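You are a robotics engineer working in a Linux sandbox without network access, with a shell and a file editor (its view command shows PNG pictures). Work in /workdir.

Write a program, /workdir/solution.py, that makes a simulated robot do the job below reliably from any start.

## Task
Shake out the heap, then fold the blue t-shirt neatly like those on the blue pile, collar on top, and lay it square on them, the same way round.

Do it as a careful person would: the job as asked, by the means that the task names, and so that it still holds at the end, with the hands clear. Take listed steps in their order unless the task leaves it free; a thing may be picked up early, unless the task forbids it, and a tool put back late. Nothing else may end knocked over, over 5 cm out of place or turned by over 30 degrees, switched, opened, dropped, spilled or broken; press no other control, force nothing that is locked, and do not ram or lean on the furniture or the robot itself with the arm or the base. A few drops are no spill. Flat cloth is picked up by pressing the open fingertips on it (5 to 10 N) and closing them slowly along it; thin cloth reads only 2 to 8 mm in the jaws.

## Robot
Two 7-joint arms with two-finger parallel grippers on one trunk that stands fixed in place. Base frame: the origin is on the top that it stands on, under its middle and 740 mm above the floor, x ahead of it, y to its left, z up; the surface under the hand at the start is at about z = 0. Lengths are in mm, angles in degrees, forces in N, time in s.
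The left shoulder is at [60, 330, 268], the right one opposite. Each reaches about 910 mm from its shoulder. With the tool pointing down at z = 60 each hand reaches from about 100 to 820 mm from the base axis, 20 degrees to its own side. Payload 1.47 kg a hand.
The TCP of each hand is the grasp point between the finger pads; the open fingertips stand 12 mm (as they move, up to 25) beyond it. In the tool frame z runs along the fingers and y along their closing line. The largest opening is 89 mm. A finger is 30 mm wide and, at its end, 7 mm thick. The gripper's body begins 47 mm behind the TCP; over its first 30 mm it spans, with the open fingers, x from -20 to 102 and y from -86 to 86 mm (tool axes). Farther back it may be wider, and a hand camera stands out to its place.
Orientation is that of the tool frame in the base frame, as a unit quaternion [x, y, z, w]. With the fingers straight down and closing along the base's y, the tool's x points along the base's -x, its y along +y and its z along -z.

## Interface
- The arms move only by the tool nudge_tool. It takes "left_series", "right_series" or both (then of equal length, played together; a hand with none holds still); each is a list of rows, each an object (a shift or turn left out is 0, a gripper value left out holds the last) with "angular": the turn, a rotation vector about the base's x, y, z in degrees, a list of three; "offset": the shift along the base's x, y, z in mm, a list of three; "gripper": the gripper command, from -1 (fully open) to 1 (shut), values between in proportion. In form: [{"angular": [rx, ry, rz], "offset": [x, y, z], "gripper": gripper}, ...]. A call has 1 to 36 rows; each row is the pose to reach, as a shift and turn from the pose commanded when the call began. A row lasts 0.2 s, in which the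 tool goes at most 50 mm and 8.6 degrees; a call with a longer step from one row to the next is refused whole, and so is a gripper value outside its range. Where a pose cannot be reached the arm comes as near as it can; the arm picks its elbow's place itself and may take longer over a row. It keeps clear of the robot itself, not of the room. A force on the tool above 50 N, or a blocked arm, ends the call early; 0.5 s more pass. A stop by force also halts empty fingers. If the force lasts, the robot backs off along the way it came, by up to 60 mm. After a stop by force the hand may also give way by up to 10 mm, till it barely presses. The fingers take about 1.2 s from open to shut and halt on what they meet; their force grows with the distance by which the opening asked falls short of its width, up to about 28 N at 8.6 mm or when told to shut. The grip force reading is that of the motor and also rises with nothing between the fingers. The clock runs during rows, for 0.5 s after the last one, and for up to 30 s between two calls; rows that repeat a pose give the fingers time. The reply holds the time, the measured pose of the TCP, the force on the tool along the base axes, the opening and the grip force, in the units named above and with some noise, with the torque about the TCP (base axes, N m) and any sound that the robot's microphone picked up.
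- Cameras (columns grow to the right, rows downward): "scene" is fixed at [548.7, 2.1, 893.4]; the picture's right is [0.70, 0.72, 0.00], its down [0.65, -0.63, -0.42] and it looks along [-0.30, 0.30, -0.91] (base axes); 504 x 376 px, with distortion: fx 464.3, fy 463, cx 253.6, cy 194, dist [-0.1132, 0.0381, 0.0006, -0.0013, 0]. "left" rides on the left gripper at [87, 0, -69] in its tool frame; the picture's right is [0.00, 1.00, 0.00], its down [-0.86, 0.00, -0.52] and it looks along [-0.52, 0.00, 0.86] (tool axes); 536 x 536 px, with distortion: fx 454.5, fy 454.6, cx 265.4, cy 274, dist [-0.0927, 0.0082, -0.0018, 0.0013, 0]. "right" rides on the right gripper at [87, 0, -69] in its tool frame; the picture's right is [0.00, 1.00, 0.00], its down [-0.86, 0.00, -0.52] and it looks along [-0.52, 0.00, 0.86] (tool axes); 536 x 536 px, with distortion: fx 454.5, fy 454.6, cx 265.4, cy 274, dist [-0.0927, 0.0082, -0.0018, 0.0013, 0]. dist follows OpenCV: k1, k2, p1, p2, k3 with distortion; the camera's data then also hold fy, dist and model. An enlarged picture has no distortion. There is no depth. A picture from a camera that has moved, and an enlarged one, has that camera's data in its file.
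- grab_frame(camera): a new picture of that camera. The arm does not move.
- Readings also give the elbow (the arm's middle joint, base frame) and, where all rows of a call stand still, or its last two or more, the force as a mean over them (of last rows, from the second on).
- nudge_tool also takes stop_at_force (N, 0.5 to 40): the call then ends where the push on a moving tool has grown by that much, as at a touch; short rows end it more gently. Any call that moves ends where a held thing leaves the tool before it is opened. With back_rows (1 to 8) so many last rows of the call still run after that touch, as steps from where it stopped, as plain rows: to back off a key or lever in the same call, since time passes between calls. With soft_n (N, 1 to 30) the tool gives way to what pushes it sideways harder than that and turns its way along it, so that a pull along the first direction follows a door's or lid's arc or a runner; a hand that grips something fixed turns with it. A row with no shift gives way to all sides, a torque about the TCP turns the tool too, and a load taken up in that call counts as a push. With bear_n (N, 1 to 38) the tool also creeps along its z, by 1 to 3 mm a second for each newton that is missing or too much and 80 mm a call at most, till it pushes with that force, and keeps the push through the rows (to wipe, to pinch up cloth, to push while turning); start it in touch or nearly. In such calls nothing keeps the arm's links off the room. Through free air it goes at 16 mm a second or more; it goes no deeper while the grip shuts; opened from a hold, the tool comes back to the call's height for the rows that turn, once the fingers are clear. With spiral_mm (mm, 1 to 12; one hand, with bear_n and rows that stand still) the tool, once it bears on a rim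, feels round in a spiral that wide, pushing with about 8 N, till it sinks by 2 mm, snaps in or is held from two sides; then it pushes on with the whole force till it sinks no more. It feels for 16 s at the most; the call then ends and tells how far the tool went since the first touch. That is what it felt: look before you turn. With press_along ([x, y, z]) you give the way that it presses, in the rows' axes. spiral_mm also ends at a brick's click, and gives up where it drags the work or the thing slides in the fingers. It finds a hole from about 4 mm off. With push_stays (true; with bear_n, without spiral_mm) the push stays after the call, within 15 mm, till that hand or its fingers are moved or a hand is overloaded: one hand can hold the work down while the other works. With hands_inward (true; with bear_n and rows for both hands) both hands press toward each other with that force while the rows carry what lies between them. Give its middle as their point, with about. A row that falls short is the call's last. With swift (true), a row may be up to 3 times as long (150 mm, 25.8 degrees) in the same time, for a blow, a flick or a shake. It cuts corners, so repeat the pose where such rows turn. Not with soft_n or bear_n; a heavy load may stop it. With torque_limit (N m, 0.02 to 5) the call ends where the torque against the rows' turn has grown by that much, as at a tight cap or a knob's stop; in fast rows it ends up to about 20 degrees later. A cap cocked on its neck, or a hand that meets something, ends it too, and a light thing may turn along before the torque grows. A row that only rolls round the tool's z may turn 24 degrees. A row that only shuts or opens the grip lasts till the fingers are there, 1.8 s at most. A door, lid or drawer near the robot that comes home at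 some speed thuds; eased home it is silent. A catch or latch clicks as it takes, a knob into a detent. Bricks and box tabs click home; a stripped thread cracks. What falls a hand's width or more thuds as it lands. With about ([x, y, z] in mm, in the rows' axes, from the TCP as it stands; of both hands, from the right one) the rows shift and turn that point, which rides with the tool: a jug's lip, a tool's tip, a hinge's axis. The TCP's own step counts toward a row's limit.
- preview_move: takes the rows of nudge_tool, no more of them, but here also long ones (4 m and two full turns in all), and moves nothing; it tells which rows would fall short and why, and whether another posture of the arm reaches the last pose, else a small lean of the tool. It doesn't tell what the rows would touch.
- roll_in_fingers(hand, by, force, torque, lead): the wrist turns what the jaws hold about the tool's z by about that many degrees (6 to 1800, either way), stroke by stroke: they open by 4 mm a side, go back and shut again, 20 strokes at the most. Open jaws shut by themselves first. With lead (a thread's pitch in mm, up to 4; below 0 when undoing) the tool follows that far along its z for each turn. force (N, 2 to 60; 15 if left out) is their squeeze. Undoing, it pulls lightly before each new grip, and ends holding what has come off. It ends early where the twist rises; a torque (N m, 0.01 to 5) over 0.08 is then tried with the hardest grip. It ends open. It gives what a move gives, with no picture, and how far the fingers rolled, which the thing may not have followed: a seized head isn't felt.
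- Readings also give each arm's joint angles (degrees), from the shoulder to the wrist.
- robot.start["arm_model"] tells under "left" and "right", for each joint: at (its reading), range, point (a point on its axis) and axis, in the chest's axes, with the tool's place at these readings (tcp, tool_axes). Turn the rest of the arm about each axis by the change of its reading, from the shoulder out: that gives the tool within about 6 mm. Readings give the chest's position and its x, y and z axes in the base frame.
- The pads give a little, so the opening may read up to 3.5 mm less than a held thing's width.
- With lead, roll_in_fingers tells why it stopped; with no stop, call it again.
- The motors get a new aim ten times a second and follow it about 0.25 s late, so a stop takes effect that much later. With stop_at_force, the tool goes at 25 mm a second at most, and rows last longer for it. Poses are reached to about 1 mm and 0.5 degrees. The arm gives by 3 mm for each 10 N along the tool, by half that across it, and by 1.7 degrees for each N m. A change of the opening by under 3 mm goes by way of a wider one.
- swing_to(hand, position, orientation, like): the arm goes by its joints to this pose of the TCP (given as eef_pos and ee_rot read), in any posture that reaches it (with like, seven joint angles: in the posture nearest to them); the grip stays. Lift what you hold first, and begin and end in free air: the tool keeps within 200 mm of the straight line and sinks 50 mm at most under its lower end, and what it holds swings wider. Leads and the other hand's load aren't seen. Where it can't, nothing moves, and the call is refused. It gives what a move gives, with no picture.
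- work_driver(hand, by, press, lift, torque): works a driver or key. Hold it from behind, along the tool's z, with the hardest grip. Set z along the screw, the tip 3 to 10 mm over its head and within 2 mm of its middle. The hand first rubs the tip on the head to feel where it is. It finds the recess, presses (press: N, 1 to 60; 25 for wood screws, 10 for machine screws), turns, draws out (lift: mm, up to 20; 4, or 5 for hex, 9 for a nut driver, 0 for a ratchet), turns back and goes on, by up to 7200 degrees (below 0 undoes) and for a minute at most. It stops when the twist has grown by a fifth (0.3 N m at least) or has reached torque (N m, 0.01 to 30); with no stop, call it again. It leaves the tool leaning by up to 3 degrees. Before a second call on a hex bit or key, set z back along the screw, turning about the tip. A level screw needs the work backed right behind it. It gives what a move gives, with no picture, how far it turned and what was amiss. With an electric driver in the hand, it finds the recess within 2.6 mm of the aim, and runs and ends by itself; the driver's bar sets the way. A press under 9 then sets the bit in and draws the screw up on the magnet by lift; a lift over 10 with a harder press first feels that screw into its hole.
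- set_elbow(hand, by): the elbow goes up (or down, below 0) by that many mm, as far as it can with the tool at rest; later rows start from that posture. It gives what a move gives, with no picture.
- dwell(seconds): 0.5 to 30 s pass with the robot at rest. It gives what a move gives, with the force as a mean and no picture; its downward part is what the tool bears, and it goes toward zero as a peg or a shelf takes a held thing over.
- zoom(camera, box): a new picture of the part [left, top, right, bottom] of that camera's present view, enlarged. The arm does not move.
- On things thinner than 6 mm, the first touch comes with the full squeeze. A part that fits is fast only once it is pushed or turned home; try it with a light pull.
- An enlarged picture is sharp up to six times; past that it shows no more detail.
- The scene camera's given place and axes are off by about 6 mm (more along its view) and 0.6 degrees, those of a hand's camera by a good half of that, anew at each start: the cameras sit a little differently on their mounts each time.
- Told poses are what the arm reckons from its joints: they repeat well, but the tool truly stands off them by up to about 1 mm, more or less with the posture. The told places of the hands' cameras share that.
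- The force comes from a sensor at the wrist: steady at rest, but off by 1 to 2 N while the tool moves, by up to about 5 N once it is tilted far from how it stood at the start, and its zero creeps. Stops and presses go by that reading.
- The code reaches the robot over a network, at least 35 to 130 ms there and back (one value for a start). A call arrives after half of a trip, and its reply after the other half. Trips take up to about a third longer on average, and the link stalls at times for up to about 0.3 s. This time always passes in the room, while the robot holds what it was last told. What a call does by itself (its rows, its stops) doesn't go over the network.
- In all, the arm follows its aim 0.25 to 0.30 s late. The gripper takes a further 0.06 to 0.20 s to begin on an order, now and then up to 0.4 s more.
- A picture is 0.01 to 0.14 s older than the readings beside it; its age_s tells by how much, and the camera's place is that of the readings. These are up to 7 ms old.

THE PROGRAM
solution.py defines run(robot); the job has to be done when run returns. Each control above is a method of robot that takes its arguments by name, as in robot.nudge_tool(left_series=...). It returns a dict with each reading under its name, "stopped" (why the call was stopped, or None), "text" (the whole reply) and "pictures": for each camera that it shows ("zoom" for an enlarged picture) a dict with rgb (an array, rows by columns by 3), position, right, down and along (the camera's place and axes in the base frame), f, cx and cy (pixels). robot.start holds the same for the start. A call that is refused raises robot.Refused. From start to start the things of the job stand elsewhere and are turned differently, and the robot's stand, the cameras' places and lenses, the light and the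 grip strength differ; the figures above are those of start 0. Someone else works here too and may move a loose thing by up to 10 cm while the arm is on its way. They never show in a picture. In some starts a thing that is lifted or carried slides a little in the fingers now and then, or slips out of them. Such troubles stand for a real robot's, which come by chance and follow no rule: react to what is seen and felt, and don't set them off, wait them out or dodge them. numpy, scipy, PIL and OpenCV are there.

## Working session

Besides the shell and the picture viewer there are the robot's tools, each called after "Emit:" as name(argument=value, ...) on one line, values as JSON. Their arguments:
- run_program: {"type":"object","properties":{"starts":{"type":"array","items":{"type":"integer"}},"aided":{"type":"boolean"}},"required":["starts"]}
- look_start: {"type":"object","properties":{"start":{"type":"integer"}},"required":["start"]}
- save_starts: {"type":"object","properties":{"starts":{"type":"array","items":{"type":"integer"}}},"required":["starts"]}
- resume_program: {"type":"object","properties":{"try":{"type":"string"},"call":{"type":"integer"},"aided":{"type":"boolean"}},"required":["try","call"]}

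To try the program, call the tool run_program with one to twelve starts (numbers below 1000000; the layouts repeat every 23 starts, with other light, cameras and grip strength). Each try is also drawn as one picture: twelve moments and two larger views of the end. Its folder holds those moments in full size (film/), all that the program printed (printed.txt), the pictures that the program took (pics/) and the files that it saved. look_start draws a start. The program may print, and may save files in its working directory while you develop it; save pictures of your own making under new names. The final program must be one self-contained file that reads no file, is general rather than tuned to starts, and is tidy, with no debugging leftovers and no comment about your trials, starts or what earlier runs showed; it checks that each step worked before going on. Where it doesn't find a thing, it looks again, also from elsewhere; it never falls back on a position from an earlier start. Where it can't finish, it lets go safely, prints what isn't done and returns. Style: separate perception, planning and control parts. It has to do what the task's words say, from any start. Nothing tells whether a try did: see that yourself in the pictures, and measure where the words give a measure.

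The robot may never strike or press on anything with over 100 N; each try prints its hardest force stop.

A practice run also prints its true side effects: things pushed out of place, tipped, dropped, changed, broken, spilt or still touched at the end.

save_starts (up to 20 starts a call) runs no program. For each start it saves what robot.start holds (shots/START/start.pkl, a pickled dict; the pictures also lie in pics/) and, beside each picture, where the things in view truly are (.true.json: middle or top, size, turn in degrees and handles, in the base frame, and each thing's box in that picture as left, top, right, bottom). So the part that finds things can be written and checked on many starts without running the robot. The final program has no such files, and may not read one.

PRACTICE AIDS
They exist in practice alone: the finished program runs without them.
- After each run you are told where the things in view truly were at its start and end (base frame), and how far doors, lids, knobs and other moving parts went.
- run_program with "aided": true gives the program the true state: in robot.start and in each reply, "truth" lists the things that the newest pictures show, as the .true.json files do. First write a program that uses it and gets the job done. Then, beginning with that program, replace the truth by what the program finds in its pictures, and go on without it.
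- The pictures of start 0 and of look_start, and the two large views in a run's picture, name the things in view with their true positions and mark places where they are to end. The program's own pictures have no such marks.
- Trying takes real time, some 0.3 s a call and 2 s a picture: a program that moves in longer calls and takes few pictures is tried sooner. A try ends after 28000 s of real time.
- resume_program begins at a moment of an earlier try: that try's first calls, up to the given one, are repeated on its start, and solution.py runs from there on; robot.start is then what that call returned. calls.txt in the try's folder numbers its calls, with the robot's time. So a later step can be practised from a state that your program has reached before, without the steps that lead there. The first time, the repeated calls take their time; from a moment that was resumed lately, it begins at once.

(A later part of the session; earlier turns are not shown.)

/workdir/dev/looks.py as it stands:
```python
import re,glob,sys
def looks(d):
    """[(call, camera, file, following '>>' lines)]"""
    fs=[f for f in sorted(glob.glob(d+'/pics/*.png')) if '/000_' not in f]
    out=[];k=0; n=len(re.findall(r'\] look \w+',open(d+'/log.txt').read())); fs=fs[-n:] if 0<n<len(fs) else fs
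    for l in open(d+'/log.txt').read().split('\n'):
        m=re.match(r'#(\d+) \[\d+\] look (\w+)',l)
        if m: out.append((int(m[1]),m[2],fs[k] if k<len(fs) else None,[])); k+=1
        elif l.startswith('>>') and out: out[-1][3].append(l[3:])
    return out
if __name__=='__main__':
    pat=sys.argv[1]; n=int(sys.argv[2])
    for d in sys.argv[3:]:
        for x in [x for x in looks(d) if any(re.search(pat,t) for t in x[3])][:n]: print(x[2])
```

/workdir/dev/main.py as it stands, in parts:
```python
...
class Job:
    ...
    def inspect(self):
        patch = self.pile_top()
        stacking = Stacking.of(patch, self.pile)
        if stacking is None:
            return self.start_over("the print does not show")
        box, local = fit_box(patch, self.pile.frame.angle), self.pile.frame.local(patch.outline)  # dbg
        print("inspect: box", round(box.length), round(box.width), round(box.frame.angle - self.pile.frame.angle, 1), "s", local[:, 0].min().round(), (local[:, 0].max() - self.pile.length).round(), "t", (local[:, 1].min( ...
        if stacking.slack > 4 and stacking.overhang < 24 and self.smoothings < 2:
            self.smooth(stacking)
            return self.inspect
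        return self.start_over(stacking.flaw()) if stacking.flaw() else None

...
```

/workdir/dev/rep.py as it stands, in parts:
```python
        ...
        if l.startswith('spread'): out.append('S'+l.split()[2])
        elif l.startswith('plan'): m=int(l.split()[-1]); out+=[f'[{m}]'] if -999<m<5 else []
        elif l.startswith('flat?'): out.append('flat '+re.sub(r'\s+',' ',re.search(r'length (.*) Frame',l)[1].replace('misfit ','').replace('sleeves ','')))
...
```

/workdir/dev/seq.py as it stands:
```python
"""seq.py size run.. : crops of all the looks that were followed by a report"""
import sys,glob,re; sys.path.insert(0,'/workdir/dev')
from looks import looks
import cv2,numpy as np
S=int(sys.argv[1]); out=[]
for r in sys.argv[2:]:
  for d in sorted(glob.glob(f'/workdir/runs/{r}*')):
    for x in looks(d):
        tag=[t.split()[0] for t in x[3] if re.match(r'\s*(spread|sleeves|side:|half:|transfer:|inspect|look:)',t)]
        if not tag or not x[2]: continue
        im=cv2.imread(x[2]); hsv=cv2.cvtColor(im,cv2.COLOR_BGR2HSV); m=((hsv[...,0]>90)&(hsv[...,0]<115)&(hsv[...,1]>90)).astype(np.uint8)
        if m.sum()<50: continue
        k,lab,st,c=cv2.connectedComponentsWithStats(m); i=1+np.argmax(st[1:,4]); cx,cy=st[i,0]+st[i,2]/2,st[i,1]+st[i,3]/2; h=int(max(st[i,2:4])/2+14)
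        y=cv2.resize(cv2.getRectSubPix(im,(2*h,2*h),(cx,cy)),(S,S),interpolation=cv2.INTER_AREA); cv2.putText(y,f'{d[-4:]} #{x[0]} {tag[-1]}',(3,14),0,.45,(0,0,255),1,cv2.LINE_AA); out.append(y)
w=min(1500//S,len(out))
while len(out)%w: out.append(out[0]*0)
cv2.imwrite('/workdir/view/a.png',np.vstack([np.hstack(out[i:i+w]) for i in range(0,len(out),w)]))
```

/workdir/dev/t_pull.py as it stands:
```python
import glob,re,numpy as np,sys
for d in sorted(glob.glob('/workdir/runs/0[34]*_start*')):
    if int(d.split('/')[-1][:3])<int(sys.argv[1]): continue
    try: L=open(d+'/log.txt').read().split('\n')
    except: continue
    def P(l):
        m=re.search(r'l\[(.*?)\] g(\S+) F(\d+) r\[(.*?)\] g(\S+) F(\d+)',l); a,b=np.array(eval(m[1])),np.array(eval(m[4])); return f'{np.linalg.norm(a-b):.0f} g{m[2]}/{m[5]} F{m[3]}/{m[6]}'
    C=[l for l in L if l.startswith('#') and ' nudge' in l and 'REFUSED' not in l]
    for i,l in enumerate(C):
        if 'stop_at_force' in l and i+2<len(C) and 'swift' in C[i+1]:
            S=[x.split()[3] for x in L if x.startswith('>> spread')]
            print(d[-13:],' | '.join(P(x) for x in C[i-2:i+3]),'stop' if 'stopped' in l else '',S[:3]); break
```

Emit:
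run_program(starts=[2485,2486,2487,2490,2492,2493,2495,2497,2498,2503,2504,2505], aided=true)

```text
start 2485: the program ran to its end; ended at 345 s after 147 calls; force stops 0; side effects: none; picture: runs/045_start2485/film.png
truly, at the start (base frame, mm): blue t-shirt middle [487.0, 148.0, 36.0], its own corners (two of the hem, then the upper outer ends) [[426.0, 199.0, 2.0], [489.0, 161.0, 2.0], [464.0, 47.0, 1.0], [498.0, 247.0, 1.0]], the middle of its top edge [542.0, 86.0, 5.0], 19% lying open; folded blue t-shirt middle [359.0, 472.0, 31.0], turned -127.0 degrees; folded blue t-shirt middle [374.0, 471.0, 10.0], turned -130.0 degrees
truly, at the end (base frame, mm): blue t-shirt middle [356.0, 485.0, 57.0], its own corners (two of the hem, then the upper outer ends) [[416.0, 463.0, 47.0], [394.0, 419.0, 49.0], [390.0, 451.0, 60.0], [426.0, 452.0, 52.0]], the middle of its top edge [446.0, 427.0, 49.0], 27% lying open; folded blue t-shirt middle [352.0, 477.0, 31.0], turned -127.0 degrees; folded blue t-shirt middle [372.0, 472.0, 10.0], turned -130.0 degrees

start 2486: the program ran to its end; ended at 241 s after 124 calls; force stops 0; side effects: none; picture: runs/045_start2486/film.png
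truly, at the start (base frame, mm): blue t-shirt middle [531.0, 228.0, 36.0], its own corners (two of the hem, then the upper outer ends) [[475.0, 283.0, 2.0], [534.0, 240.0, 2.0], [501.0, 129.0, 1.0], [550.0, 325.0, 1.0]], the middle of its top edge [582.0, 161.0, 5.0], 19% lying open; folded blue t-shirt middle [404.0, 491.0, 31.0], turned -135.0 degrees; folded blue t-shirt middle [413.0, 486.0, 10.0], turned -137.0 degrees
truly, at the end (base frame, mm): blue t-shirt middle [396.0, 502.0, 56.0], its own corners (two of the hem, then the upper outer ends) [[410.0, 497.0, 53.0], [384.0, 480.0, 58.0], [378.0, 405.0, 43.0], [478.0, 510.0, 65.0]], the middle of its top edge [483.0, 411.0, 29.0], 29% lying open; folded blue t-shirt middle [397.0, 498.0, 31.0], turned -135.0 degrees; folded blue t-shirt middle [412.0, 487.0, 10.0], turned -137.0 degrees

start 2487: the program ran to its end; ended at 667 s after 251 calls; force stops 0; side effects: none; picture: runs/045_start2487/film.png
truly, at the start (base frame, mm): blue t-shirt middle [367.0, -375.0, 36.0], its own corners (two of the hem, then the upper outer ends) [[416.0, -312.0, 2.0], [380.0, -376.0, 2.0], [265.0, -356.0, 1.0], [466.0, -382.0, 1.0]], the middle of its top edge [307.0, -432.0, 5.0], 20% lying open; folded blue t-shirt middle [624.0, -216.0, 31.0], turned 125.0 degrees; folded blue t-shirt middle [615.0, -221.0, 10.0], turned 122.0 degrees
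truly, at the end (base frame, mm): blue t-shirt middle [278.0, -268.0, 5.0], its own corners (two of the hem, then the upper outer ends) [[132.0, -35.0, 8.0], [299.0, -220.0, 2.0], [201.0, -527.0, 7.0], [456.0, -120.0, 4.0]], the middle of its top edge [400.0, -380.0, 2.0], 66% lying open

start 2490: the program ran to its end; ended at 326 s after 164 calls; force stops 0; side effects: none; picture: runs/045_start2490/film.png
truly, at the start (base frame, mm): blue t-shirt middle [457.0, 147.0, 36.0], its own corners (two of the hem, then the upper outer ends) [[404.0, 206.0, 2.0], [461.0, 160.0, 2.0], [421.0, 50.0, 1.0], [482.0, 244.0, 1.0]], the middle of its top edge [503.0, 78.0, 5.0], 19% lying open; folded blue t-shirt middle [359.0, 484.0, 31.0], turned -138.0 degrees; folded blue t-shirt middle [367.0, 478.0, 10.0], turned -140.0 degrees
truly, at the end (base frame, mm): blue t-shirt middle [367.0, 482.0, 55.0], its own corners (two of the hem, then the upper outer ends) [[423.0, 434.0, 49.0], [399.0, 395.0, 52.0], [349.0, 445.0, 63.0], [418.0, 479.0, 58.0]], the middle of its top edge [425.0, 392.0, 39.0], 28% lying open; folded blue t-shirt middle [356.0, 488.0, 31.0], turned -137.0 degrees; folded blue t-shirt middle [366.0, 478.0, 10.0], turned -140.0 degrees

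start 2492: the program ran to its end; ended at 221 s after 113 calls; force stops 0; side effects: none; picture: runs/045_start2492/film.png
truly, at the start (base frame, mm): blue t-shirt middle [472.0, 147.0, 36.0], its own corners (two of the hem, then the upper outer ends) [[415.0, 202.0, 2.0], [475.0, 160.0, 2.0], [444.0, 47.0, 1.0], [489.0, 245.0, 1.0]], the middle of its top edge [524.0, 82.0, 5.0], 20% lying open; folded blue t-shirt middle [289.0, 431.0, 31.0], turned -135.0 degrees; folded blue t-shirt middle [298.0, 426.0, 10.0], turned -137.0 degrees
truly, at the end (base frame, mm): blue t-shirt middle [285.0, 431.0, 55.0], its own corners (two of the hem, then the upper outer ends) [[352.0, 380.0, 47.0], [338.0, 371.0, 56.0], [253.0, 332.0, 42.0], [336.0, 425.0, 59.0]], the middle of its top edge [366.0, 361.0, 46.0], 25% lying open; folded blue t-shirt middle [289.0, 431.0, 31.0], turned -135.0 degrees; folded blue t-shirt middle [298.0, 426.0, 10.0], turned -137.0 degrees

start 2493: the program ran to its end; ended at 478 s after 239 calls; force stops 0; side effects: none; picture: runs/045_start2493/film.png
truly, at the start (base frame, mm): blue t-shirt middle [601.0, 273.0, 36.0], its own corners (two of the hem, then the upper outer ends) [[550.0, 333.0, 2.0], [605.0, 286.0, 2.0], [562.0, 177.0, 1.0], [628.0, 369.0, 1.0]], the middle of its top edge [646.0, 203.0, 5.0], 19% lying open; folded blue t-shirt middle [369.0, 480.0, 31.0], turned -142.0 degrees; folded blue t-shirt middle [373.0, 470.0, 10.0], turned -145.0 degrees
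truly, at the end (base frame, mm): blue t-shirt middle [363.0, 493.0, 54.0], its own corners (two of the hem, then the upper outer ends) [[408.0, 437.0, 52.0], [353.0, 408.0, 53.0], [349.0, 430.0, 62.0], [421.0, 492.0, 64.0]], the middle of its top edge [432.0, 396.0, 52.0], 29% lying open; folded blue t-shirt middle [368.0, 480.0, 31.0], turned -142.0 degrees; folded blue t-shirt middle [373.0, 471.0, 10.0], turned -145.0 degrees

start 2495: the program ran to its end; ended at 617 s after 277 calls; force stops 0; side effects: none; picture: runs/045_start2495/film.png
truly, at the start (base frame, mm): blue t-shirt middle [589.0, 242.0, 36.0], its own corners (two of the hem, then the upper outer ends) [[522.0, 285.0, 2.0], [589.0, 255.0, 2.0], [580.0, 139.0, 1.0], [587.0, 342.0, 1.0]], the middle of its top edge [652.0, 187.0, 5.0], 19% lying open; folded blue t-shirt middle [414.0, 518.0, 31.0], turned -127.0 degrees; folded blue t-shirt middle [430.0, 518.0, 10.0], turned -129.0 degrees
truly, at the end (base frame, mm): blue t-shirt middle [425.0, 71.0, 5.0], its own corners (two of the hem, then the upper outer ends) [[589.0, 84.0, 10.0], [424.0, -159.0, 15.0], [170.0, 29.0, 9.0], [511.0, 182.0, 1.0]], the middle of its top edge [321.0, 243.0, 2.0], 78% lying open

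start 2497: the program ran to its end; ended at 428 s after 208 calls; force stops 0; side effects: none; picture: runs/045_start2497/film.png
truly, at the start (base frame, mm): blue t-shirt middle [537.0, 180.0, 36.0], its own corners (two of the hem, then the upper outer ends) [[466.0, 216.0, 2.0], [536.0, 194.0, 2.0], [538.0, 77.0, 1.0], [525.0, 279.0, 1.0]], the middle of its top edge [605.0, 133.0, 5.0], 20% lying open; folded blue t-shirt middle [345.0, 500.0, 31.0], turned -132.0 degrees; folded blue t-shirt middle [357.0, 496.0, 10.0], turned -134.0 degrees
truly, at the end (base frame, mm): blue t-shirt middle [340.0, 494.0, 55.0], its own corners (two of the hem, then the upper outer ends) [[409.0, 446.0, 52.0], [384.0, 420.0, 54.0], [307.0, 434.0, 66.0], [393.0, 508.0, 67.0]], the middle of its top edge [420.0, 417.0, 40.0], 27% lying open; folded blue t-shirt middle [342.0, 503.0, 31.0], turned -132.0 degrees; folded blue t-shirt middle [356.0, 497.0, 10.0], turned -135.0 degrees

start 2498: the program ran to its end; ended at 535 s after 228 calls; force stops 0; side effects: none; picture: runs/045_start2498/film.png
truly, at the start (base frame, mm): blue t-shirt middle [547.0, 206.0, 36.0], its own corners (two of the hem, then the upper outer ends) [[474.0, 236.0, 2.0], [545.0, 219.0, 2.0], [556.0, 103.0, 1.0], [527.0, 304.0, 1.0]], the middle of its top edge [619.0, 164.0, 5.0], 19% lying open; folded blue t-shirt middle [345.0, 478.0, 31.0], turned -143.0 degrees; folded blue t-shirt middle [349.0, 468.0, 10.0], turned -145.0 degrees
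truly, at the end (base frame, mm): blue t-shirt middle [478.0, 156.0, 10.0], its own corners (two of the hem, then the upper outer ends) [[334.0, 52.0, 11.0], [466.0, -51.0, 2.0], [695.0, 224.0, 5.0], [339.0, 261.0, 1.0]], the middle of its top edge [489.0, 274.0, 2.0], 71% lying open

start 2503: the program ran to its end; ended at 253 s after 123 calls; force stops 0; side effects: none; picture: runs/045_start2503/film.png
truly, at the start (base frame, mm): blue t-shirt middle [615.0, 284.0, 36.0], its own corners (two of the hem, then the upper outer ends) [[577.0, 353.0, 2.0], [621.0, 295.0, 2.0], [557.0, 198.0, 1.0], [661.0, 372.0, 1.0]], the middle of its top edge [644.0, 205.0, 5.0], 20% lying open; folded blue t-shirt middle [487.0, 592.0, 31.0], turned -131.0 degrees; folded blue t-shirt middle [500.0, 588.0, 10.0], turned -134.0 degrees
truly, at the end (base frame, mm): blue t-shirt middle [480.0, 604.0, 55.0], its own corners (two of the hem, then the upper outer ends) [[551.0, 555.0, 55.0], [523.0, 521.0, 54.0], [479.0, 571.0, 50.0], [547.0, 624.0, 72.0]], the middle of its top edge [564.0, 525.0, 48.0], 28% lying open; folded blue t-shirt middle [487.0, 592.0, 31.0], turned -131.0 degrees; folded blue t-shirt middle [500.0, 588.0, 10.0], turned -134.0 degrees

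start 2504: the program ran to its end; ended at 245 s after 125 calls; force stops 0; side effects: none; picture: runs/045_start2504/film.png
truly, at the start (base frame, mm): blue t-shirt middle [497.0, 143.0, 36.0], its own corners (two of the hem, then the upper outer ends) [[451.0, 208.0, 2.0], [502.0, 156.0, 2.0], [450.0, 51.0, 1.0], [532.0, 237.0, 1.0]], the middle of its top edge [535.0, 69.0, 5.0], 19% lying open; folded blue t-shirt middle [309.0, 423.0, 31.0], turned -144.0 degrees; folded blue t-shirt middle [313.0, 414.0, 10.0], turned -146.0 degrees
truly, at the end (base frame, mm): blue t-shirt middle [304.0, 435.0, 54.0], its own corners (two of the hem, then the upper outer ends) [[342.0, 392.0, 52.0], [317.0, 370.0, 46.0], [285.0, 390.0, 65.0], [361.0, 452.0, 69.0]], the middle of its top edge [377.0, 340.0, 43.0], 28% lying open; folded blue t-shirt middle [313.0, 414.0, 10.0], turned -146.0 degrees

start 2505: the program ran to its end; ended at 529 s after 263 calls; force stops 0; side effects: none; picture: runs/045_start2505/film.png
truly, at the start (base frame, mm): blue t-shirt middle [537.0, 196.0, 36.0], its own corners (two of the hem, then the upper outer ends) [[465.0, 230.0, 2.0], [535.0, 209.0, 2.0], [541.0, 92.0, 1.0], [522.0, 295.0, 1.0]], the middle of its top edge [606.0, 150.0, 5.0], 19% lying open; folded blue t-shirt middle [345.0, 459.0, 31.0], turned -130.0 degrees; folded blue t-shirt middle [359.0, 457.0, 10.0], turned -132.0 degrees
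truly, at the end (base frame, mm): blue t-shirt middle [500.0, 25.0, 9.0], its own corners (two of the hem, then the upper outer ends) [[639.0, 220.0, 2.0], [520.0, 206.0, 6.0], [405.0, -59.0, 7.0], [419.0, 87.0, 6.0]], the middle of its top edge [458.0, -152.0, 2.0], 53% lying open
```

```bash
cd /workdir/dev; sed -i "s/out+=\[f'\[{m}\]'\] if -999<m<5 else \[\]/out+=[f'[{m}]'] if -8<m<5 else []/" rep.py; python3 rep.py 045 240 half:,transfer:,inspect | sed 's/inspect: box/I/g; s/emblem/e/g' | cut -c1-1500
```

```text
2485 L1 variant drop1 | S28 | S35 | p1.5 | S35 | S109 | [-6] | [-6] | S133 | flat 426 2.7 | sleeves [[102.0, -194.0]] | sleeves [] | strip 427 192 197/192/191/188/180 | p0.0/3.5 | bundle 232 206 out 10 e [116. -9.] 7316 | I 219 192 2.5 s 1.0 8.0 t -28.0 10.0 e [119.  -9.] 6919 slack 2 skew 4 | top ['79.0'] t ['345.1'] PILE MOVED
2486 L2 variant None | S27 | S100 | S133 | flat 406 2.2 | sleeves [[106.0, 221.0], [114.0, -214.0]] | sleeves [] | strip 404 190 182/183/188/189/139 | bundle 245 193 out 3 e [116. -11.] 6020 | I 238 184 -1.0 s -15.0 8.0 t -12.0 -4.0 e [114. -18.] 4576 slack 22 skew 3 | I 233 188 -3.5 s -8.0 8.0 t -11.0 6.0 e [109.  -3.] 5760 slack -8 skew -5 | top ['86.0'] t ['240.4'] PILE MOVED
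2487 L3 variant None | Setback: the pile is not in sight | S28 | p2.0 | S37 | [-2] | [-6] | [-2] | [-2] | [-2] | [-6] | [-2] | [-6] | [-2] | S88 | [0] | [0] | [0] | [0] | [-1] | [0] | [0] | [-1] | [-1] | S93 | S106 | [-4] | S102 | [-1] | [2] | [-4] | S94 | [-5] | S88 | [-1] | [-3] | [-5] | S94 | [-1] | [-7] | [-7] | S94 | [-3] | [-1] | [-5] | [4] | [-2] | [-1] | [-5] | [4] | [0] | S86 | [-3] | [-6] | p3.1/1.7 | S84 | [-2] | S84 | [-1] | S94 | [-1] | [-6] | [-7] | top ['22.0'] t ['666.7'] 
2490 L6 variant drop1 | S28 | p2.4/1.2 | S38 | S115 | S137 | S143 | flat 436 2.2 | sleeves [[87.0, 186.0], [109.0, -226.0]] | sleeves [] | strip 435 188 192/187/191/187/181 | bundle 204 194 out 7 e [98. -4.] 6316 | I 231 187 -1.0 s -15.0 1.0 t -17.0 2.0 e [110. -10.] 5870 slack 12 skew -5 | I 232 189 -2.0 s -15.0 1.0 t -12.0 16.0 e [105.   3.] 6250 slack -2 skew -12 | top ['83.0'] t ['326.1'] 
2492 L8 variant None | S28 | p2.0/3.2 | S88 | S137 | flat 445 4.9 | sleeves [] | strip 441 172 185/181/173/166/156 | bundle 211 186 out 10 e [113. -10.] 7212 | I 220 179 3.0 s -10.0 -0.0 t -10.0 3.0 e [127. -12.] 6127 slack 10 skew 2 | I 217 180 2.5 s -8.0 -1.0 t -4.0 8.0 e [124.   2.] 6016 slack -4 skew -3 | top ['81.0'] t ['220.5'] 
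2493 L9 variant dropfling | S28 | S42 | S43 | S75 | S105 | Setback: induced slip | S25 | p3.6/1.7 | S85 | S98 | S115 | S142 | flat 436 1.5 | sleeves [[111.0, 210.0], [88.0, -183.0]] | sleeves [] | strip 436 192 194/190/192/190/186 | bundle 244 208 out 3 e [129. -6.] 5768 | I 226 204 -1.5 s -6.0 14.0 t -24.0 16.0 e [125.  -3.] 5589 slack 13 skew -7 | top ['82.0'] t ['478.3'] 
2495 L11 variant strip | S28 | S107 | S148 | flat 442 2.1 | sleeves [[109.0, 225.0], [112.0, -226.0]] | sleeves [] | Starting over: induced. | S80 | S125 | S118 | flat 433 8.8 | S99 | S111 | S126 | S117 | S118 | S129 | S38 | S102 | S118 | flat 403 4.8 | top ['25.0'] t ['616.7'] 
2497 L13 variant strip | S27 | S100 | S142 | flat 434 3.3 | sleeves [[109.0, 221.0], [110.0, -222.0]] | sleeves [] | Starting over: induced. | S77 | S103 | S103 | p0.8/2.0 | S146 | flat 438 2.8 | sleeves [[110.0, 222.0], [117.0, -223.0]] | sleeves [] | strip 433 190 192/190/191/183/176 | bundle 231 201 out 4 e [120. -10.] 7068 | I 220 190 -2.5 s -7.0 -0.0 t -3.0 29.0 e [121.   5.] 5254 slack 13 skew -11 | top ['90.0'] t ['427.7'] 
2498 L14 variant off | S28 | S32 | p0.0 | p1.7 | S32 | p2.1/0.0 | p1.7 | S78 | S75 | [1] | [1] | S66 | S104 | S102 | S109 | flat 377 16.4 | [-2] | [-2] | [-2] | [-2] | [-2] | [-2] | [-2] | S106 | S102 | S105 | S108 | top ['42.0'] t ['535.3'] 
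2503 L19 variant faceup | S28 | S98 | S145 | flat 437 2.5 | sleeves [[110.0, 220.0], [109.0, -224.0]] | sleeves [] | strip 438 186 181/181/185/185/183 | bundle 226 213 out 3 e [130. -7.] 6616 | I 217 203 -2.0 s 2.0 6.0 t -15.0 16.0 e [135.  -8.] 5846 slack 10 skew -6 | I 218 206 -1.5 s 2.0 6.0 t -19.0 16.0 e [132. -11.] 6352 slack -5 skew -4 | top ['80.0'] t ['252.4'] 
2504 L20 variant None | S28 | S107 | [4] | S151 | flat 443 2.1 | sleeves [[109.0, 227.0], [108.0, -233.0]] | sleeves [] | strip 438 187 182/183/186/187/176 | bundle 243 183 out 6 e [122. -12.] 6696 | I 228 179 -0.5 s -4.0 9.0 t -3.0 3.0 e [119.  -9.] 6232 slack 11 skew 0 | I 231 184 -0.5 s -7.0 8.0 t -4.0 8.0 e [115.  -7.] 6914 slack -1 skew -2 | top ['77.0'] t ['244.8'] 
2505 L21 variant towslip | S27 | p1.9/1.9 | S87 | S141 | flat 435 1.6 | sleeves [[107.0, -221.0]] | sleeves [] | strip 435 189 184/184/188/190/184 | bundle 229 203 out 2 e [122. -4.] 5916 | Setback: induced slip | Setback: the pile is not where it was | Setback: the pile is not where it was | Starting over: the last step failed three times. | S32 | S94 | S107 | S124 | flat 421 4.4 | sleeves [] | strip 428 191 185/178/191/194/186 | bundle 230 199 out 8 e [122. 24.] 5916 | I 225 190 -1.0 s -2.0 6.0 t -7.0 12.0 e [127.  24.] 5022 slack 12 skew 0 | I 222 191 -1.5 s -1.0 6.0 t -8.0 13.0 e [122.  19.] 5852 slack -8 skew 2 | Starting over: it does not lie square on the pile. | p1.6 | S35 | top ['87.0'] t ['528.6'] PILE MOVED
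```

View /workdir/view/a.png

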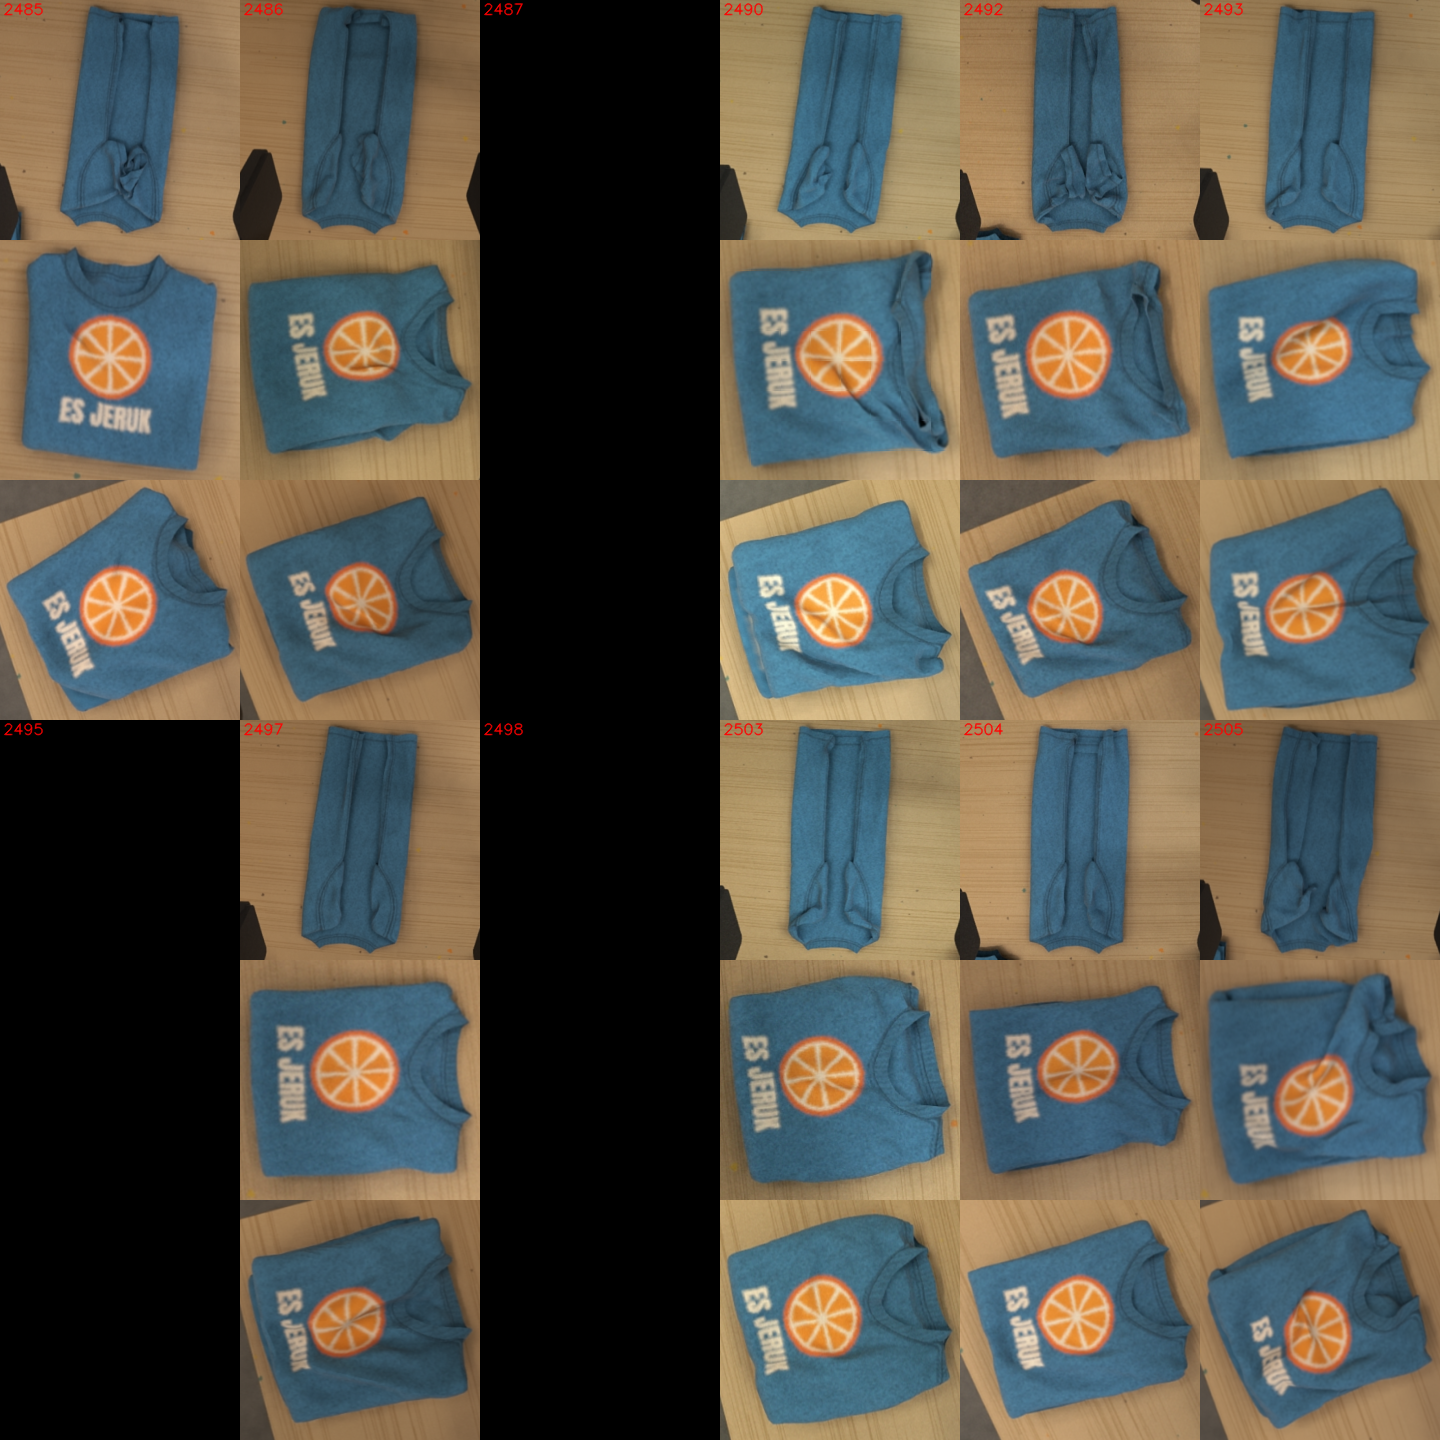

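```bash
cd /workdir/dev; python3 t_pull.py 45; grep -v "plan\|look\|   [TP]" ../runs/045_start2498/log.txt | sed -n 12,42p | cut -c1-170;  grep -v "plan\|look\|   [TP]" ../runs/045_start2493/log.txt | sed -n 12,30p | cut -c1-170; python3 seq.py 166 045_start2493 045_start2495 045_start2498 045_start2487
```

```text
045_start2485 282 g2.8/3.2 F7/7 | 287 g2.8/2.0 F1/0 | 341 g3.2/2.0 F4/3 | 340 g3.2/2.0 F4/3 | 338 g3.2/2.0 F3/4 stop ['28', '35', '35']
045_start2486 224 g2.8/3.2 F6/6 | 345 g2.4/2.8 F1/1 | 486 g2.4/3.2 F2/2 | 487 g2.4/3.2 F1/1 | 486 g2.4/3.2 F1/1  ['27', '100', '133']
045_start2487 269 g3.1/2.5 F6/10 | 373 g3.1/2.0 F1/0 | 446 g3.1/2.8 F2/2 | 448 g3.1/2.8 F3/2 | 446 g3.1/2.8 F2/2 stop ['28', '37', '88']
045_start2490 297 g3.6/3.1 F9/6 | 301 g3.1/3.1 F1/0 | 336 g3.6/3.1 F2/2 | 335 g3.6/3.1 F2/2 | 335 g3.6/3.1 F2/2 stop ['28', '38', '115']
045_start2492 216 g4.0/3.2 F6/5 | 350 g3.6/3.2 F0/1 | 408 g3.6/3.2 F3/2 | 408 g4.0/3.2 F3/3 | 406 g4.0/3.2 F3/3 stop ['28', '88', '137']
045_start2493 222 g3.6/2.3 F7/7 | 349 g3.1/1.7 F0/0 | 427 g3.1/0.4 F1/1 | 426 g3.1/0.4 F1/1 | 426 g3.6/0.4 F1/1 stop ['28', '42', '43']
045_start2495 229 g2.5/2.5 F7/6 | 352 g2.1/2.1 F1/1 | 486 g2.5/2.5 F1/1 | 486 g2.5/2.5 F1/1 | 485 g2.5/2.5 F1/1  ['28', '107', '148']
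045_start2497 221 g2.4/3.6 F7/6 | 349 g2.0/3.2 F1/1 | 486 g2.4/3.2 F2/2 | 486 g2.4/3.2 F2/2 | 486 g2.4/3.2 F2/1  ['27', '100', '142']
045_start2498 228 g2.7/2.7 F5/6 | 351 g2.7/1.3 F0/0 | 488 g2.7/0.0 F1/1 | 488 g2.7/0.0 F1/1 | 489 g2.7/0.0 F0/0 stop ['28', '32', '32']
045_start2503 226 g2.8/2.8 F5/6 | 351 g2.8/2.8 F1/0 | 485 g3.2/3.2 F3/2 | 488 g3.6/3.2 F3/2 | 483 g3.6/3.2 F3/2  ['28', '98', '145']
045_start2504 226 g2.4/2.8 F6/6 | 351 g1.5/1.5 F1/0 | 486 g1.5/1.5 F2/1 | 486 g1.5/1.5 F1/1 | 486 g1.5/1.5 F2/2  ['28', '107', '151']
045_start2505 207 g3.5/3.5 F6/6 | 345 g3.2/3.5 F1/1 | 392 g3.5/3.5 F2/3 | 392 g3.5/3.5 F3/3 | 391 g3.5/3.5 F4/2 stop ['27', '87', '141']
>> spread: area 28 hem None print True
#18 [52] t=30.0 nudge 1  l[506, 217, 376] g34.0 F0 r[390, 32, 275] g33.6 F0 
#19 [53] t=31.5 swing   l[520, 323, 169] g34.0 F1 r[390, 32, 275] g33.6 F0 l dq3 [3, 2, -3, 124, 0, 53, 19] 
#20 [55] t=34.1 swing   l[520, 322, 169] g34.0 F0 r[583, 101, 168] g33.6 F0 r dq2 [38, 47, 1, 56, -1, 75, 21] 
#23 [72] t=36.0 nudge 4  l[519, 322, 31] g34.0 F1 r[584, 100, 30] g33.6 F0 
#24 [117] t=38.4 nudge 9 ['bear_n'] l[521, 322, 29] g2.7 F5 r[585, 103, 28] g2.7 F6 
>> pinch {'left': 2.7, 'right': 2.7}
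#25 [185] t=41.8 nudge 13  l[529, 294, 445] g2.7 F0 r[317, 14, 444] g1.3 F0 
#26 [250] t=45.7 nudge 4 ['stop_at_force'] l[575, 349, 448] g2.7 F1 r[278, -38, 449] g0.0 F1 J[-1.6, 14.9, -0.9, 61.1, 0.4, 104.0, -37.7][48.8, -17.0, 3.2, 97.5, 1.2, 99.
#27 [315] t=49.8 nudge 12 ['swift'] l[574, 349, 449] g2.7 F1 r[277, -38, 450] g0.0 F1 
#28 [384] t=54.3 nudge 15  l[725, 234, 35] g2.7 F0 r[427, -154, 34] g0.0 F0 
#29 [413] t=57.8 nudge 6  l[725, 233, 163] g29.6 F0 r[427, -154, 164] g30.0 F1 
#30 [415] t=59.3 swing   l[689, 331, 239] g29.6 F0 r[427, -153, 164] g30.0 F0 l dq1 [0, 32, 1, 70, 0, 77, -25] 
#31 [418] t=62.7 swing   l[689, 330, 238] g29.6 F0 r[503, 46, 475] g30.0 F1 r dq2 [26, 18, 2, 60, 29, 92, -71] 
#32 [419] t=64.6 nudge 1  l[689, 330, 238] g29.6 F0 r[504, 47, 476] g88.8 F1 
#34 [424] t=67.7 swing   l[563, 344, 376] g29.6 F0 r[504, 47, 476] g88.8 F1 l dq1 [-1, -17, 0, 123, 0, 43, 0] 
#35 [425] t=69.5 nudge 1  l[563, 344, 375] g88.8 F1 r[504, 47, 476] g88.8 F1 
>> spread: area 32 hem None print False
#37 [459] t=90.7 nudge 1  l[563, 344, 375] g34.0 F0 r[504, 47, 476] g88.8 F0 
#38 [462] t=92.5 swing   l[481, 393, 169] g34.0 F0 r[504, 47, 476] g88.8 F1 l dq1 [-9, -4, 1, 131, 0, 52, 48] 
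#40 [476] t=94.0 nudge 4  l[483, 393, 33] g34.4 F7 r[504, 47, 476] g88.8 F1 
#41 [516] t=96.5 nudge 9 ['bear_n'] l[482, 393, 27] g0.0 F4 r[504, 47, 476] g88.8 F1 
>> pinch {'left': 0.0}
#42 [538] t=97.7 nudge 3  l[481, 392, 53] g34.0 F1 r[504, 47, 476] g88.8 F1 
#43 [553] t=98.6 nudge 1  l[487, 390, 31] g34.0 F3 r[504, 47, 476] g88.8 F1 
#44 [598] t=101.1 nudge 9 ['bear_n'] l[487, 389, 28] g1.7 F5 r[504, 47, 476] g88.8 F1 
>> pinch {'left': 1.7}
#45 [616] t=102.4 nudge 3  l[486, 389, 53] g34.0 F1 r[504, 47, 476] g88.8 F1 
#46 [628] t=103.2 nudge 1  l[493, 385, 32] g33.6 F3 r[504, 47, 476] g88.8 F1 
#47 [664] t=105.7 nudge 9 ['bear_n'] l[493, 385, 28] g3.1 F6 r[504, 47, 476] g88.8 F1 
>> pinch {'left': 3.1}
>> spread: area 28 hem None print True
#18 [59] t=30.7 nudge 1  l[577, 274, 375] g34.0 F2 r[463, -1, 284] g34.0 F1 
#19 [62] t=32.3 swing   l[620, 382, 169] g34.0 F0 r[463, -1, 284] g34.0 F1 l dq0 [-5, 20, 0, 99, 0, 59, -14] 
#20 [66] t=37.2 swing   l[620, 382, 169] g34.0 F0 r[575, 160, 168] g34.0 F1 r dq4 [45, 45, 3, 65, -20, 61, -114] 
#23 [77] t=38.8 nudge 4  l[620, 382, 31] g34.0 F2 r[576, 160, 30] g34.0 F6 
#24 [125] t=41.1 nudge 9 ['bear_n'] l[621, 380, 30] g3.6 F7 r[577, 162, 30] g2.3 F7 
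>> pinch {'left': 3.6, 'right': 2.3}
#25 [182] t=44.5 nudge 13  l[530, 273, 446] g3.1 F0 r[319, -5, 445] g1.7 F0 
#26 [214] t=46.9 nudge 4 ['stop_at_force'] l[555, 305, 447] g3.1 F1 r[296, -34, 447] g0.4 F1 J[-1.3, 9.6, 4.9, 68.6, -0.9, 101.8, -33.5][41.9, -14.7, 7.4, 95.7, 2.1, 99.0
#27 [288] t=50.7 nudge 12 ['swift'] l[555, 304, 448] g3.1 F1 r[296, -34, 449] g0.4 F1 
#28 [367] t=55.1 nudge 15  l[707, 189, 35] g3.6 F1 r[447, -148, 35] g0.4 F1 
#29 [402] t=58.4 nudge 6  l[706, 189, 164] g29.6 F0 r[447, -148, 163] g30.4 F1 
#30 [404] t=59.6 swing   l[689, 330, 239] g29.6 F1 r[447, -148, 164] g30.4 F1 l dq0 [0, 32, 0, 70, 0, 76, -21] 
#31 [406] t=61.7 swing   l[689, 330, 239] g29.6 F0 r[502, 26, 475] g30.4 F1 r dq2 [25, 14, 1, 65, 29, 91, -72] 
#32 [407] t=63.5 nudge 1  l[689, 330, 239] g29.6 F0 r[502, 26, 474] g88.4 F1 
#34 [411] t=65.8 swing   l[537, 313, 376] g29.6 F1 r[502, 26, 474] g88.4 F1 l dq1 [1, -22, 0, 127, 0, 44, 0] 
#35 [412] t=67.6 nudge 1  l[537, 313, 376] g88.8 F2 r[502, 26, 474] g88.4 F1 
>> spread: area 42 hem None print False
#37 [447] t=89.6 nudge 1  l[537, 313, 376] g33.6 F2 r[502, 26, 474] g88.4 F1 
```

View /workdir/view/a.png

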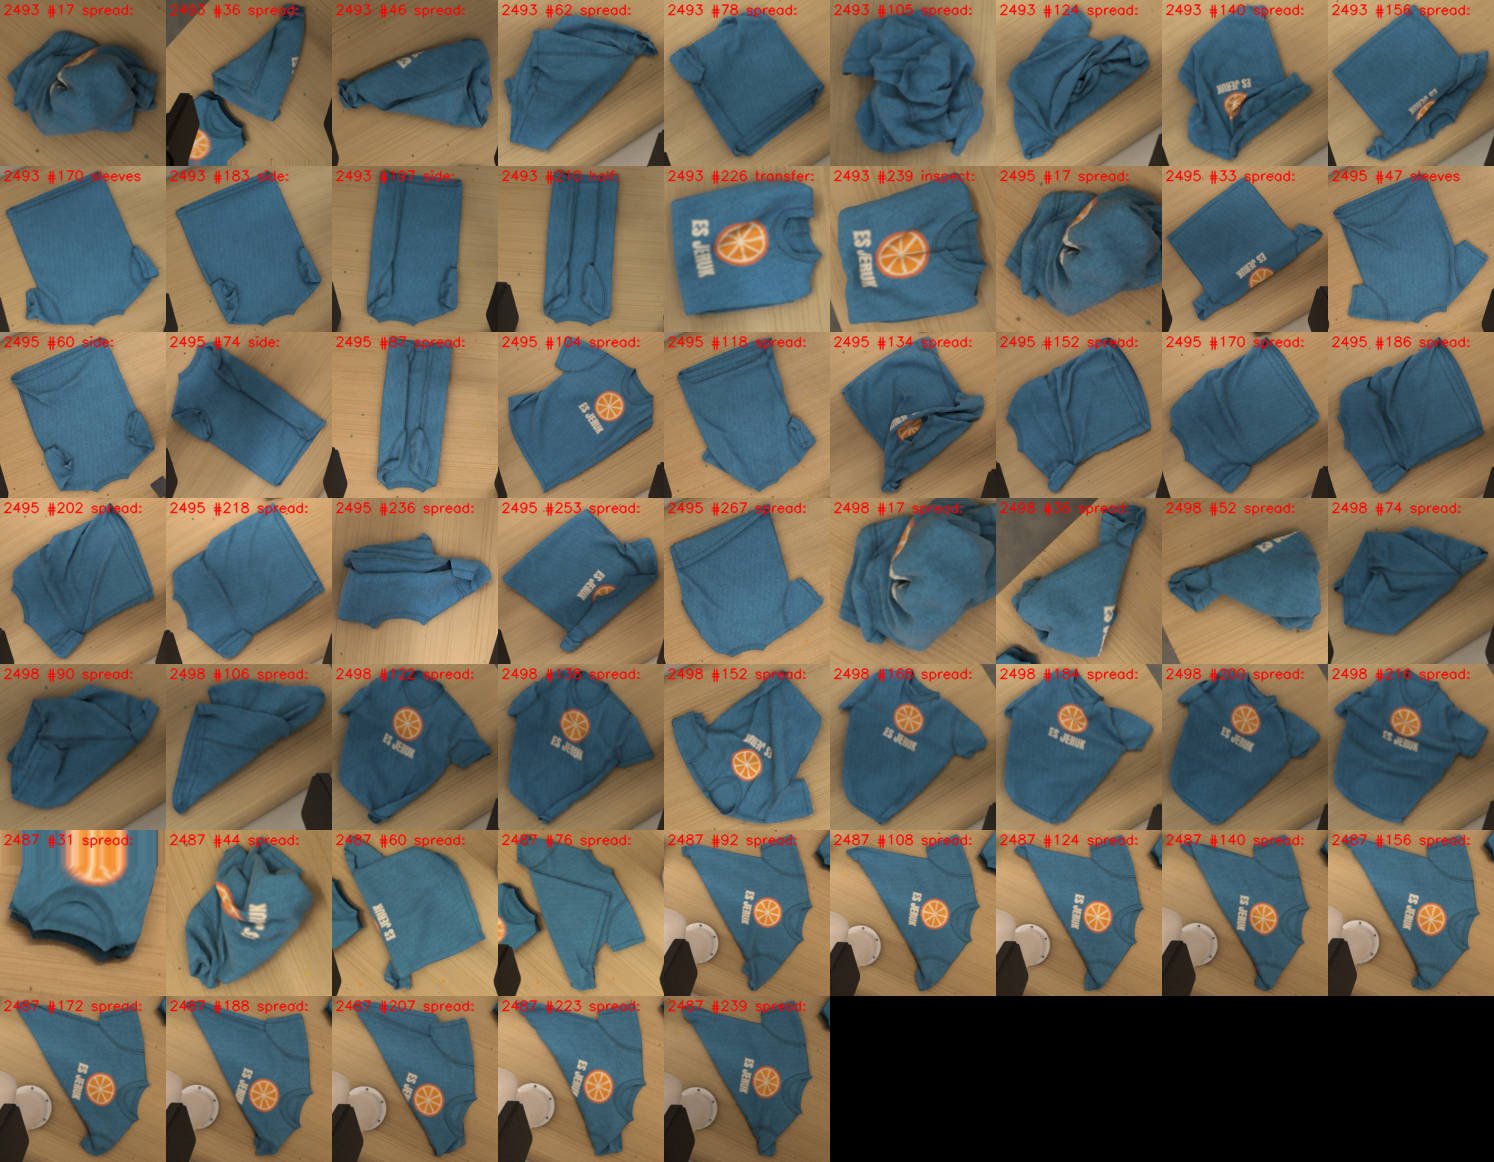

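```bash
cd /workdir/dev; ls; wc -l parts/*; cat build.sh; cat vary.py
```

```text
__pycache__
build.sh
creases.py
ctl.py
devrun.py
drawlay.py
e1.py
e2.py
e3.py
e4.py
ed.py
exp.py
expt.py
fitik.py
geo.py
kin.py
last.py
layouts.py
lib.py
looks.py
main.py
mock.py
mock2.py
mont.py
ov.py
parts
parts_flip
parts_v35
parts_v41
parts_v43
rep.py
resume_old.py
seq.py
sheet.py
sheet2.py
sides.py
sim.py
t_col.py
t_flat.py
t_h.py
t_heap.py
t_hem.py
t_l3.py
t_l3b.py
t_l3c.py
t_m.py
t_mast.py
t_min.py
t_one.py
t_p2.py
t_pile.py
t_pull.py
t_r2.py
t_route.py
t_table.py
t_terms.py
t_wall.py
t_why.py
towtest.py
truth.py
variant.py
vary.py
  195 parts/a_head.py
  340 parts/b_perception.py
  314 parts/c_arms.py
  376 parts/d_cloth.py
  162 parts/e_control.py
  503 parts/f_job.py
 1890 total
#!/bin/bash
cd /workdir/dev; cat parts/*.py > main.py
import time,numpy as np,variant
KIND={2485:'drop1',2490:'drop1',2493:'dropfling',2495:'strip',2497:'strip',2498:'off',2503:'faceup',2505:'towslip'}
def vary(m,start,log):
    kind=KIND.get(start); log('variant',kind); m.Job.ROUNDS=40; T0=time.time(); once=[True]
    def first():
        r=once[0]; once[0]=False; return r
    osp=m.Job.spread
    def spread(s):
        if time.time()-T0>2700: raise variant.Stop()
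        return osp(s)
    m.Job.spread=spread
    of=m.Hands.follow
    def follow(s,steps,**o):
        if kind=='drop1' and steps and steps[0].swift and first():
            h='right' if start%2 else 'left'; s.set_gaps({h:30.}); s.set_gaps({h:0.})
        if kind=='dropfling' and steps and all(x.swift for x in steps) and first():
            s.set_gaps({'left':30.}); s.set_gaps({'left':0.}); raise m.Setback('induced slip')
        if kind=='towslip' and len(steps)>6 and len(steps[0].poses)==1 and steps[0].pace==28 and first():
            of(s,steps[:-2]); h=list(steps[0].poses)[0]; s.set_gaps({h:30.}); s.set_gaps({h:0.}); raise m.Setback('induced slip')
        return of(s,steps,**o)
    m.Hands.follow=follow
    oh=m.Job.fold_half
    m.Job.fold_half=lambda s: s.start_over('induced') if kind=='strip' and first() else oh(s)
    oi=m.Job.inspect
    m.Job.inspect=lambda s: s.start_over('induced') if kind=='off' and first() else oi(s)
    ofl=m.Job.fling
    def fling(s,patch,hem,w):
        if kind=='faceup' and first(): patch.shows_print=lambda:False
        return ofl(s,patch,hem,w)
    m.Job.fling=fling
```

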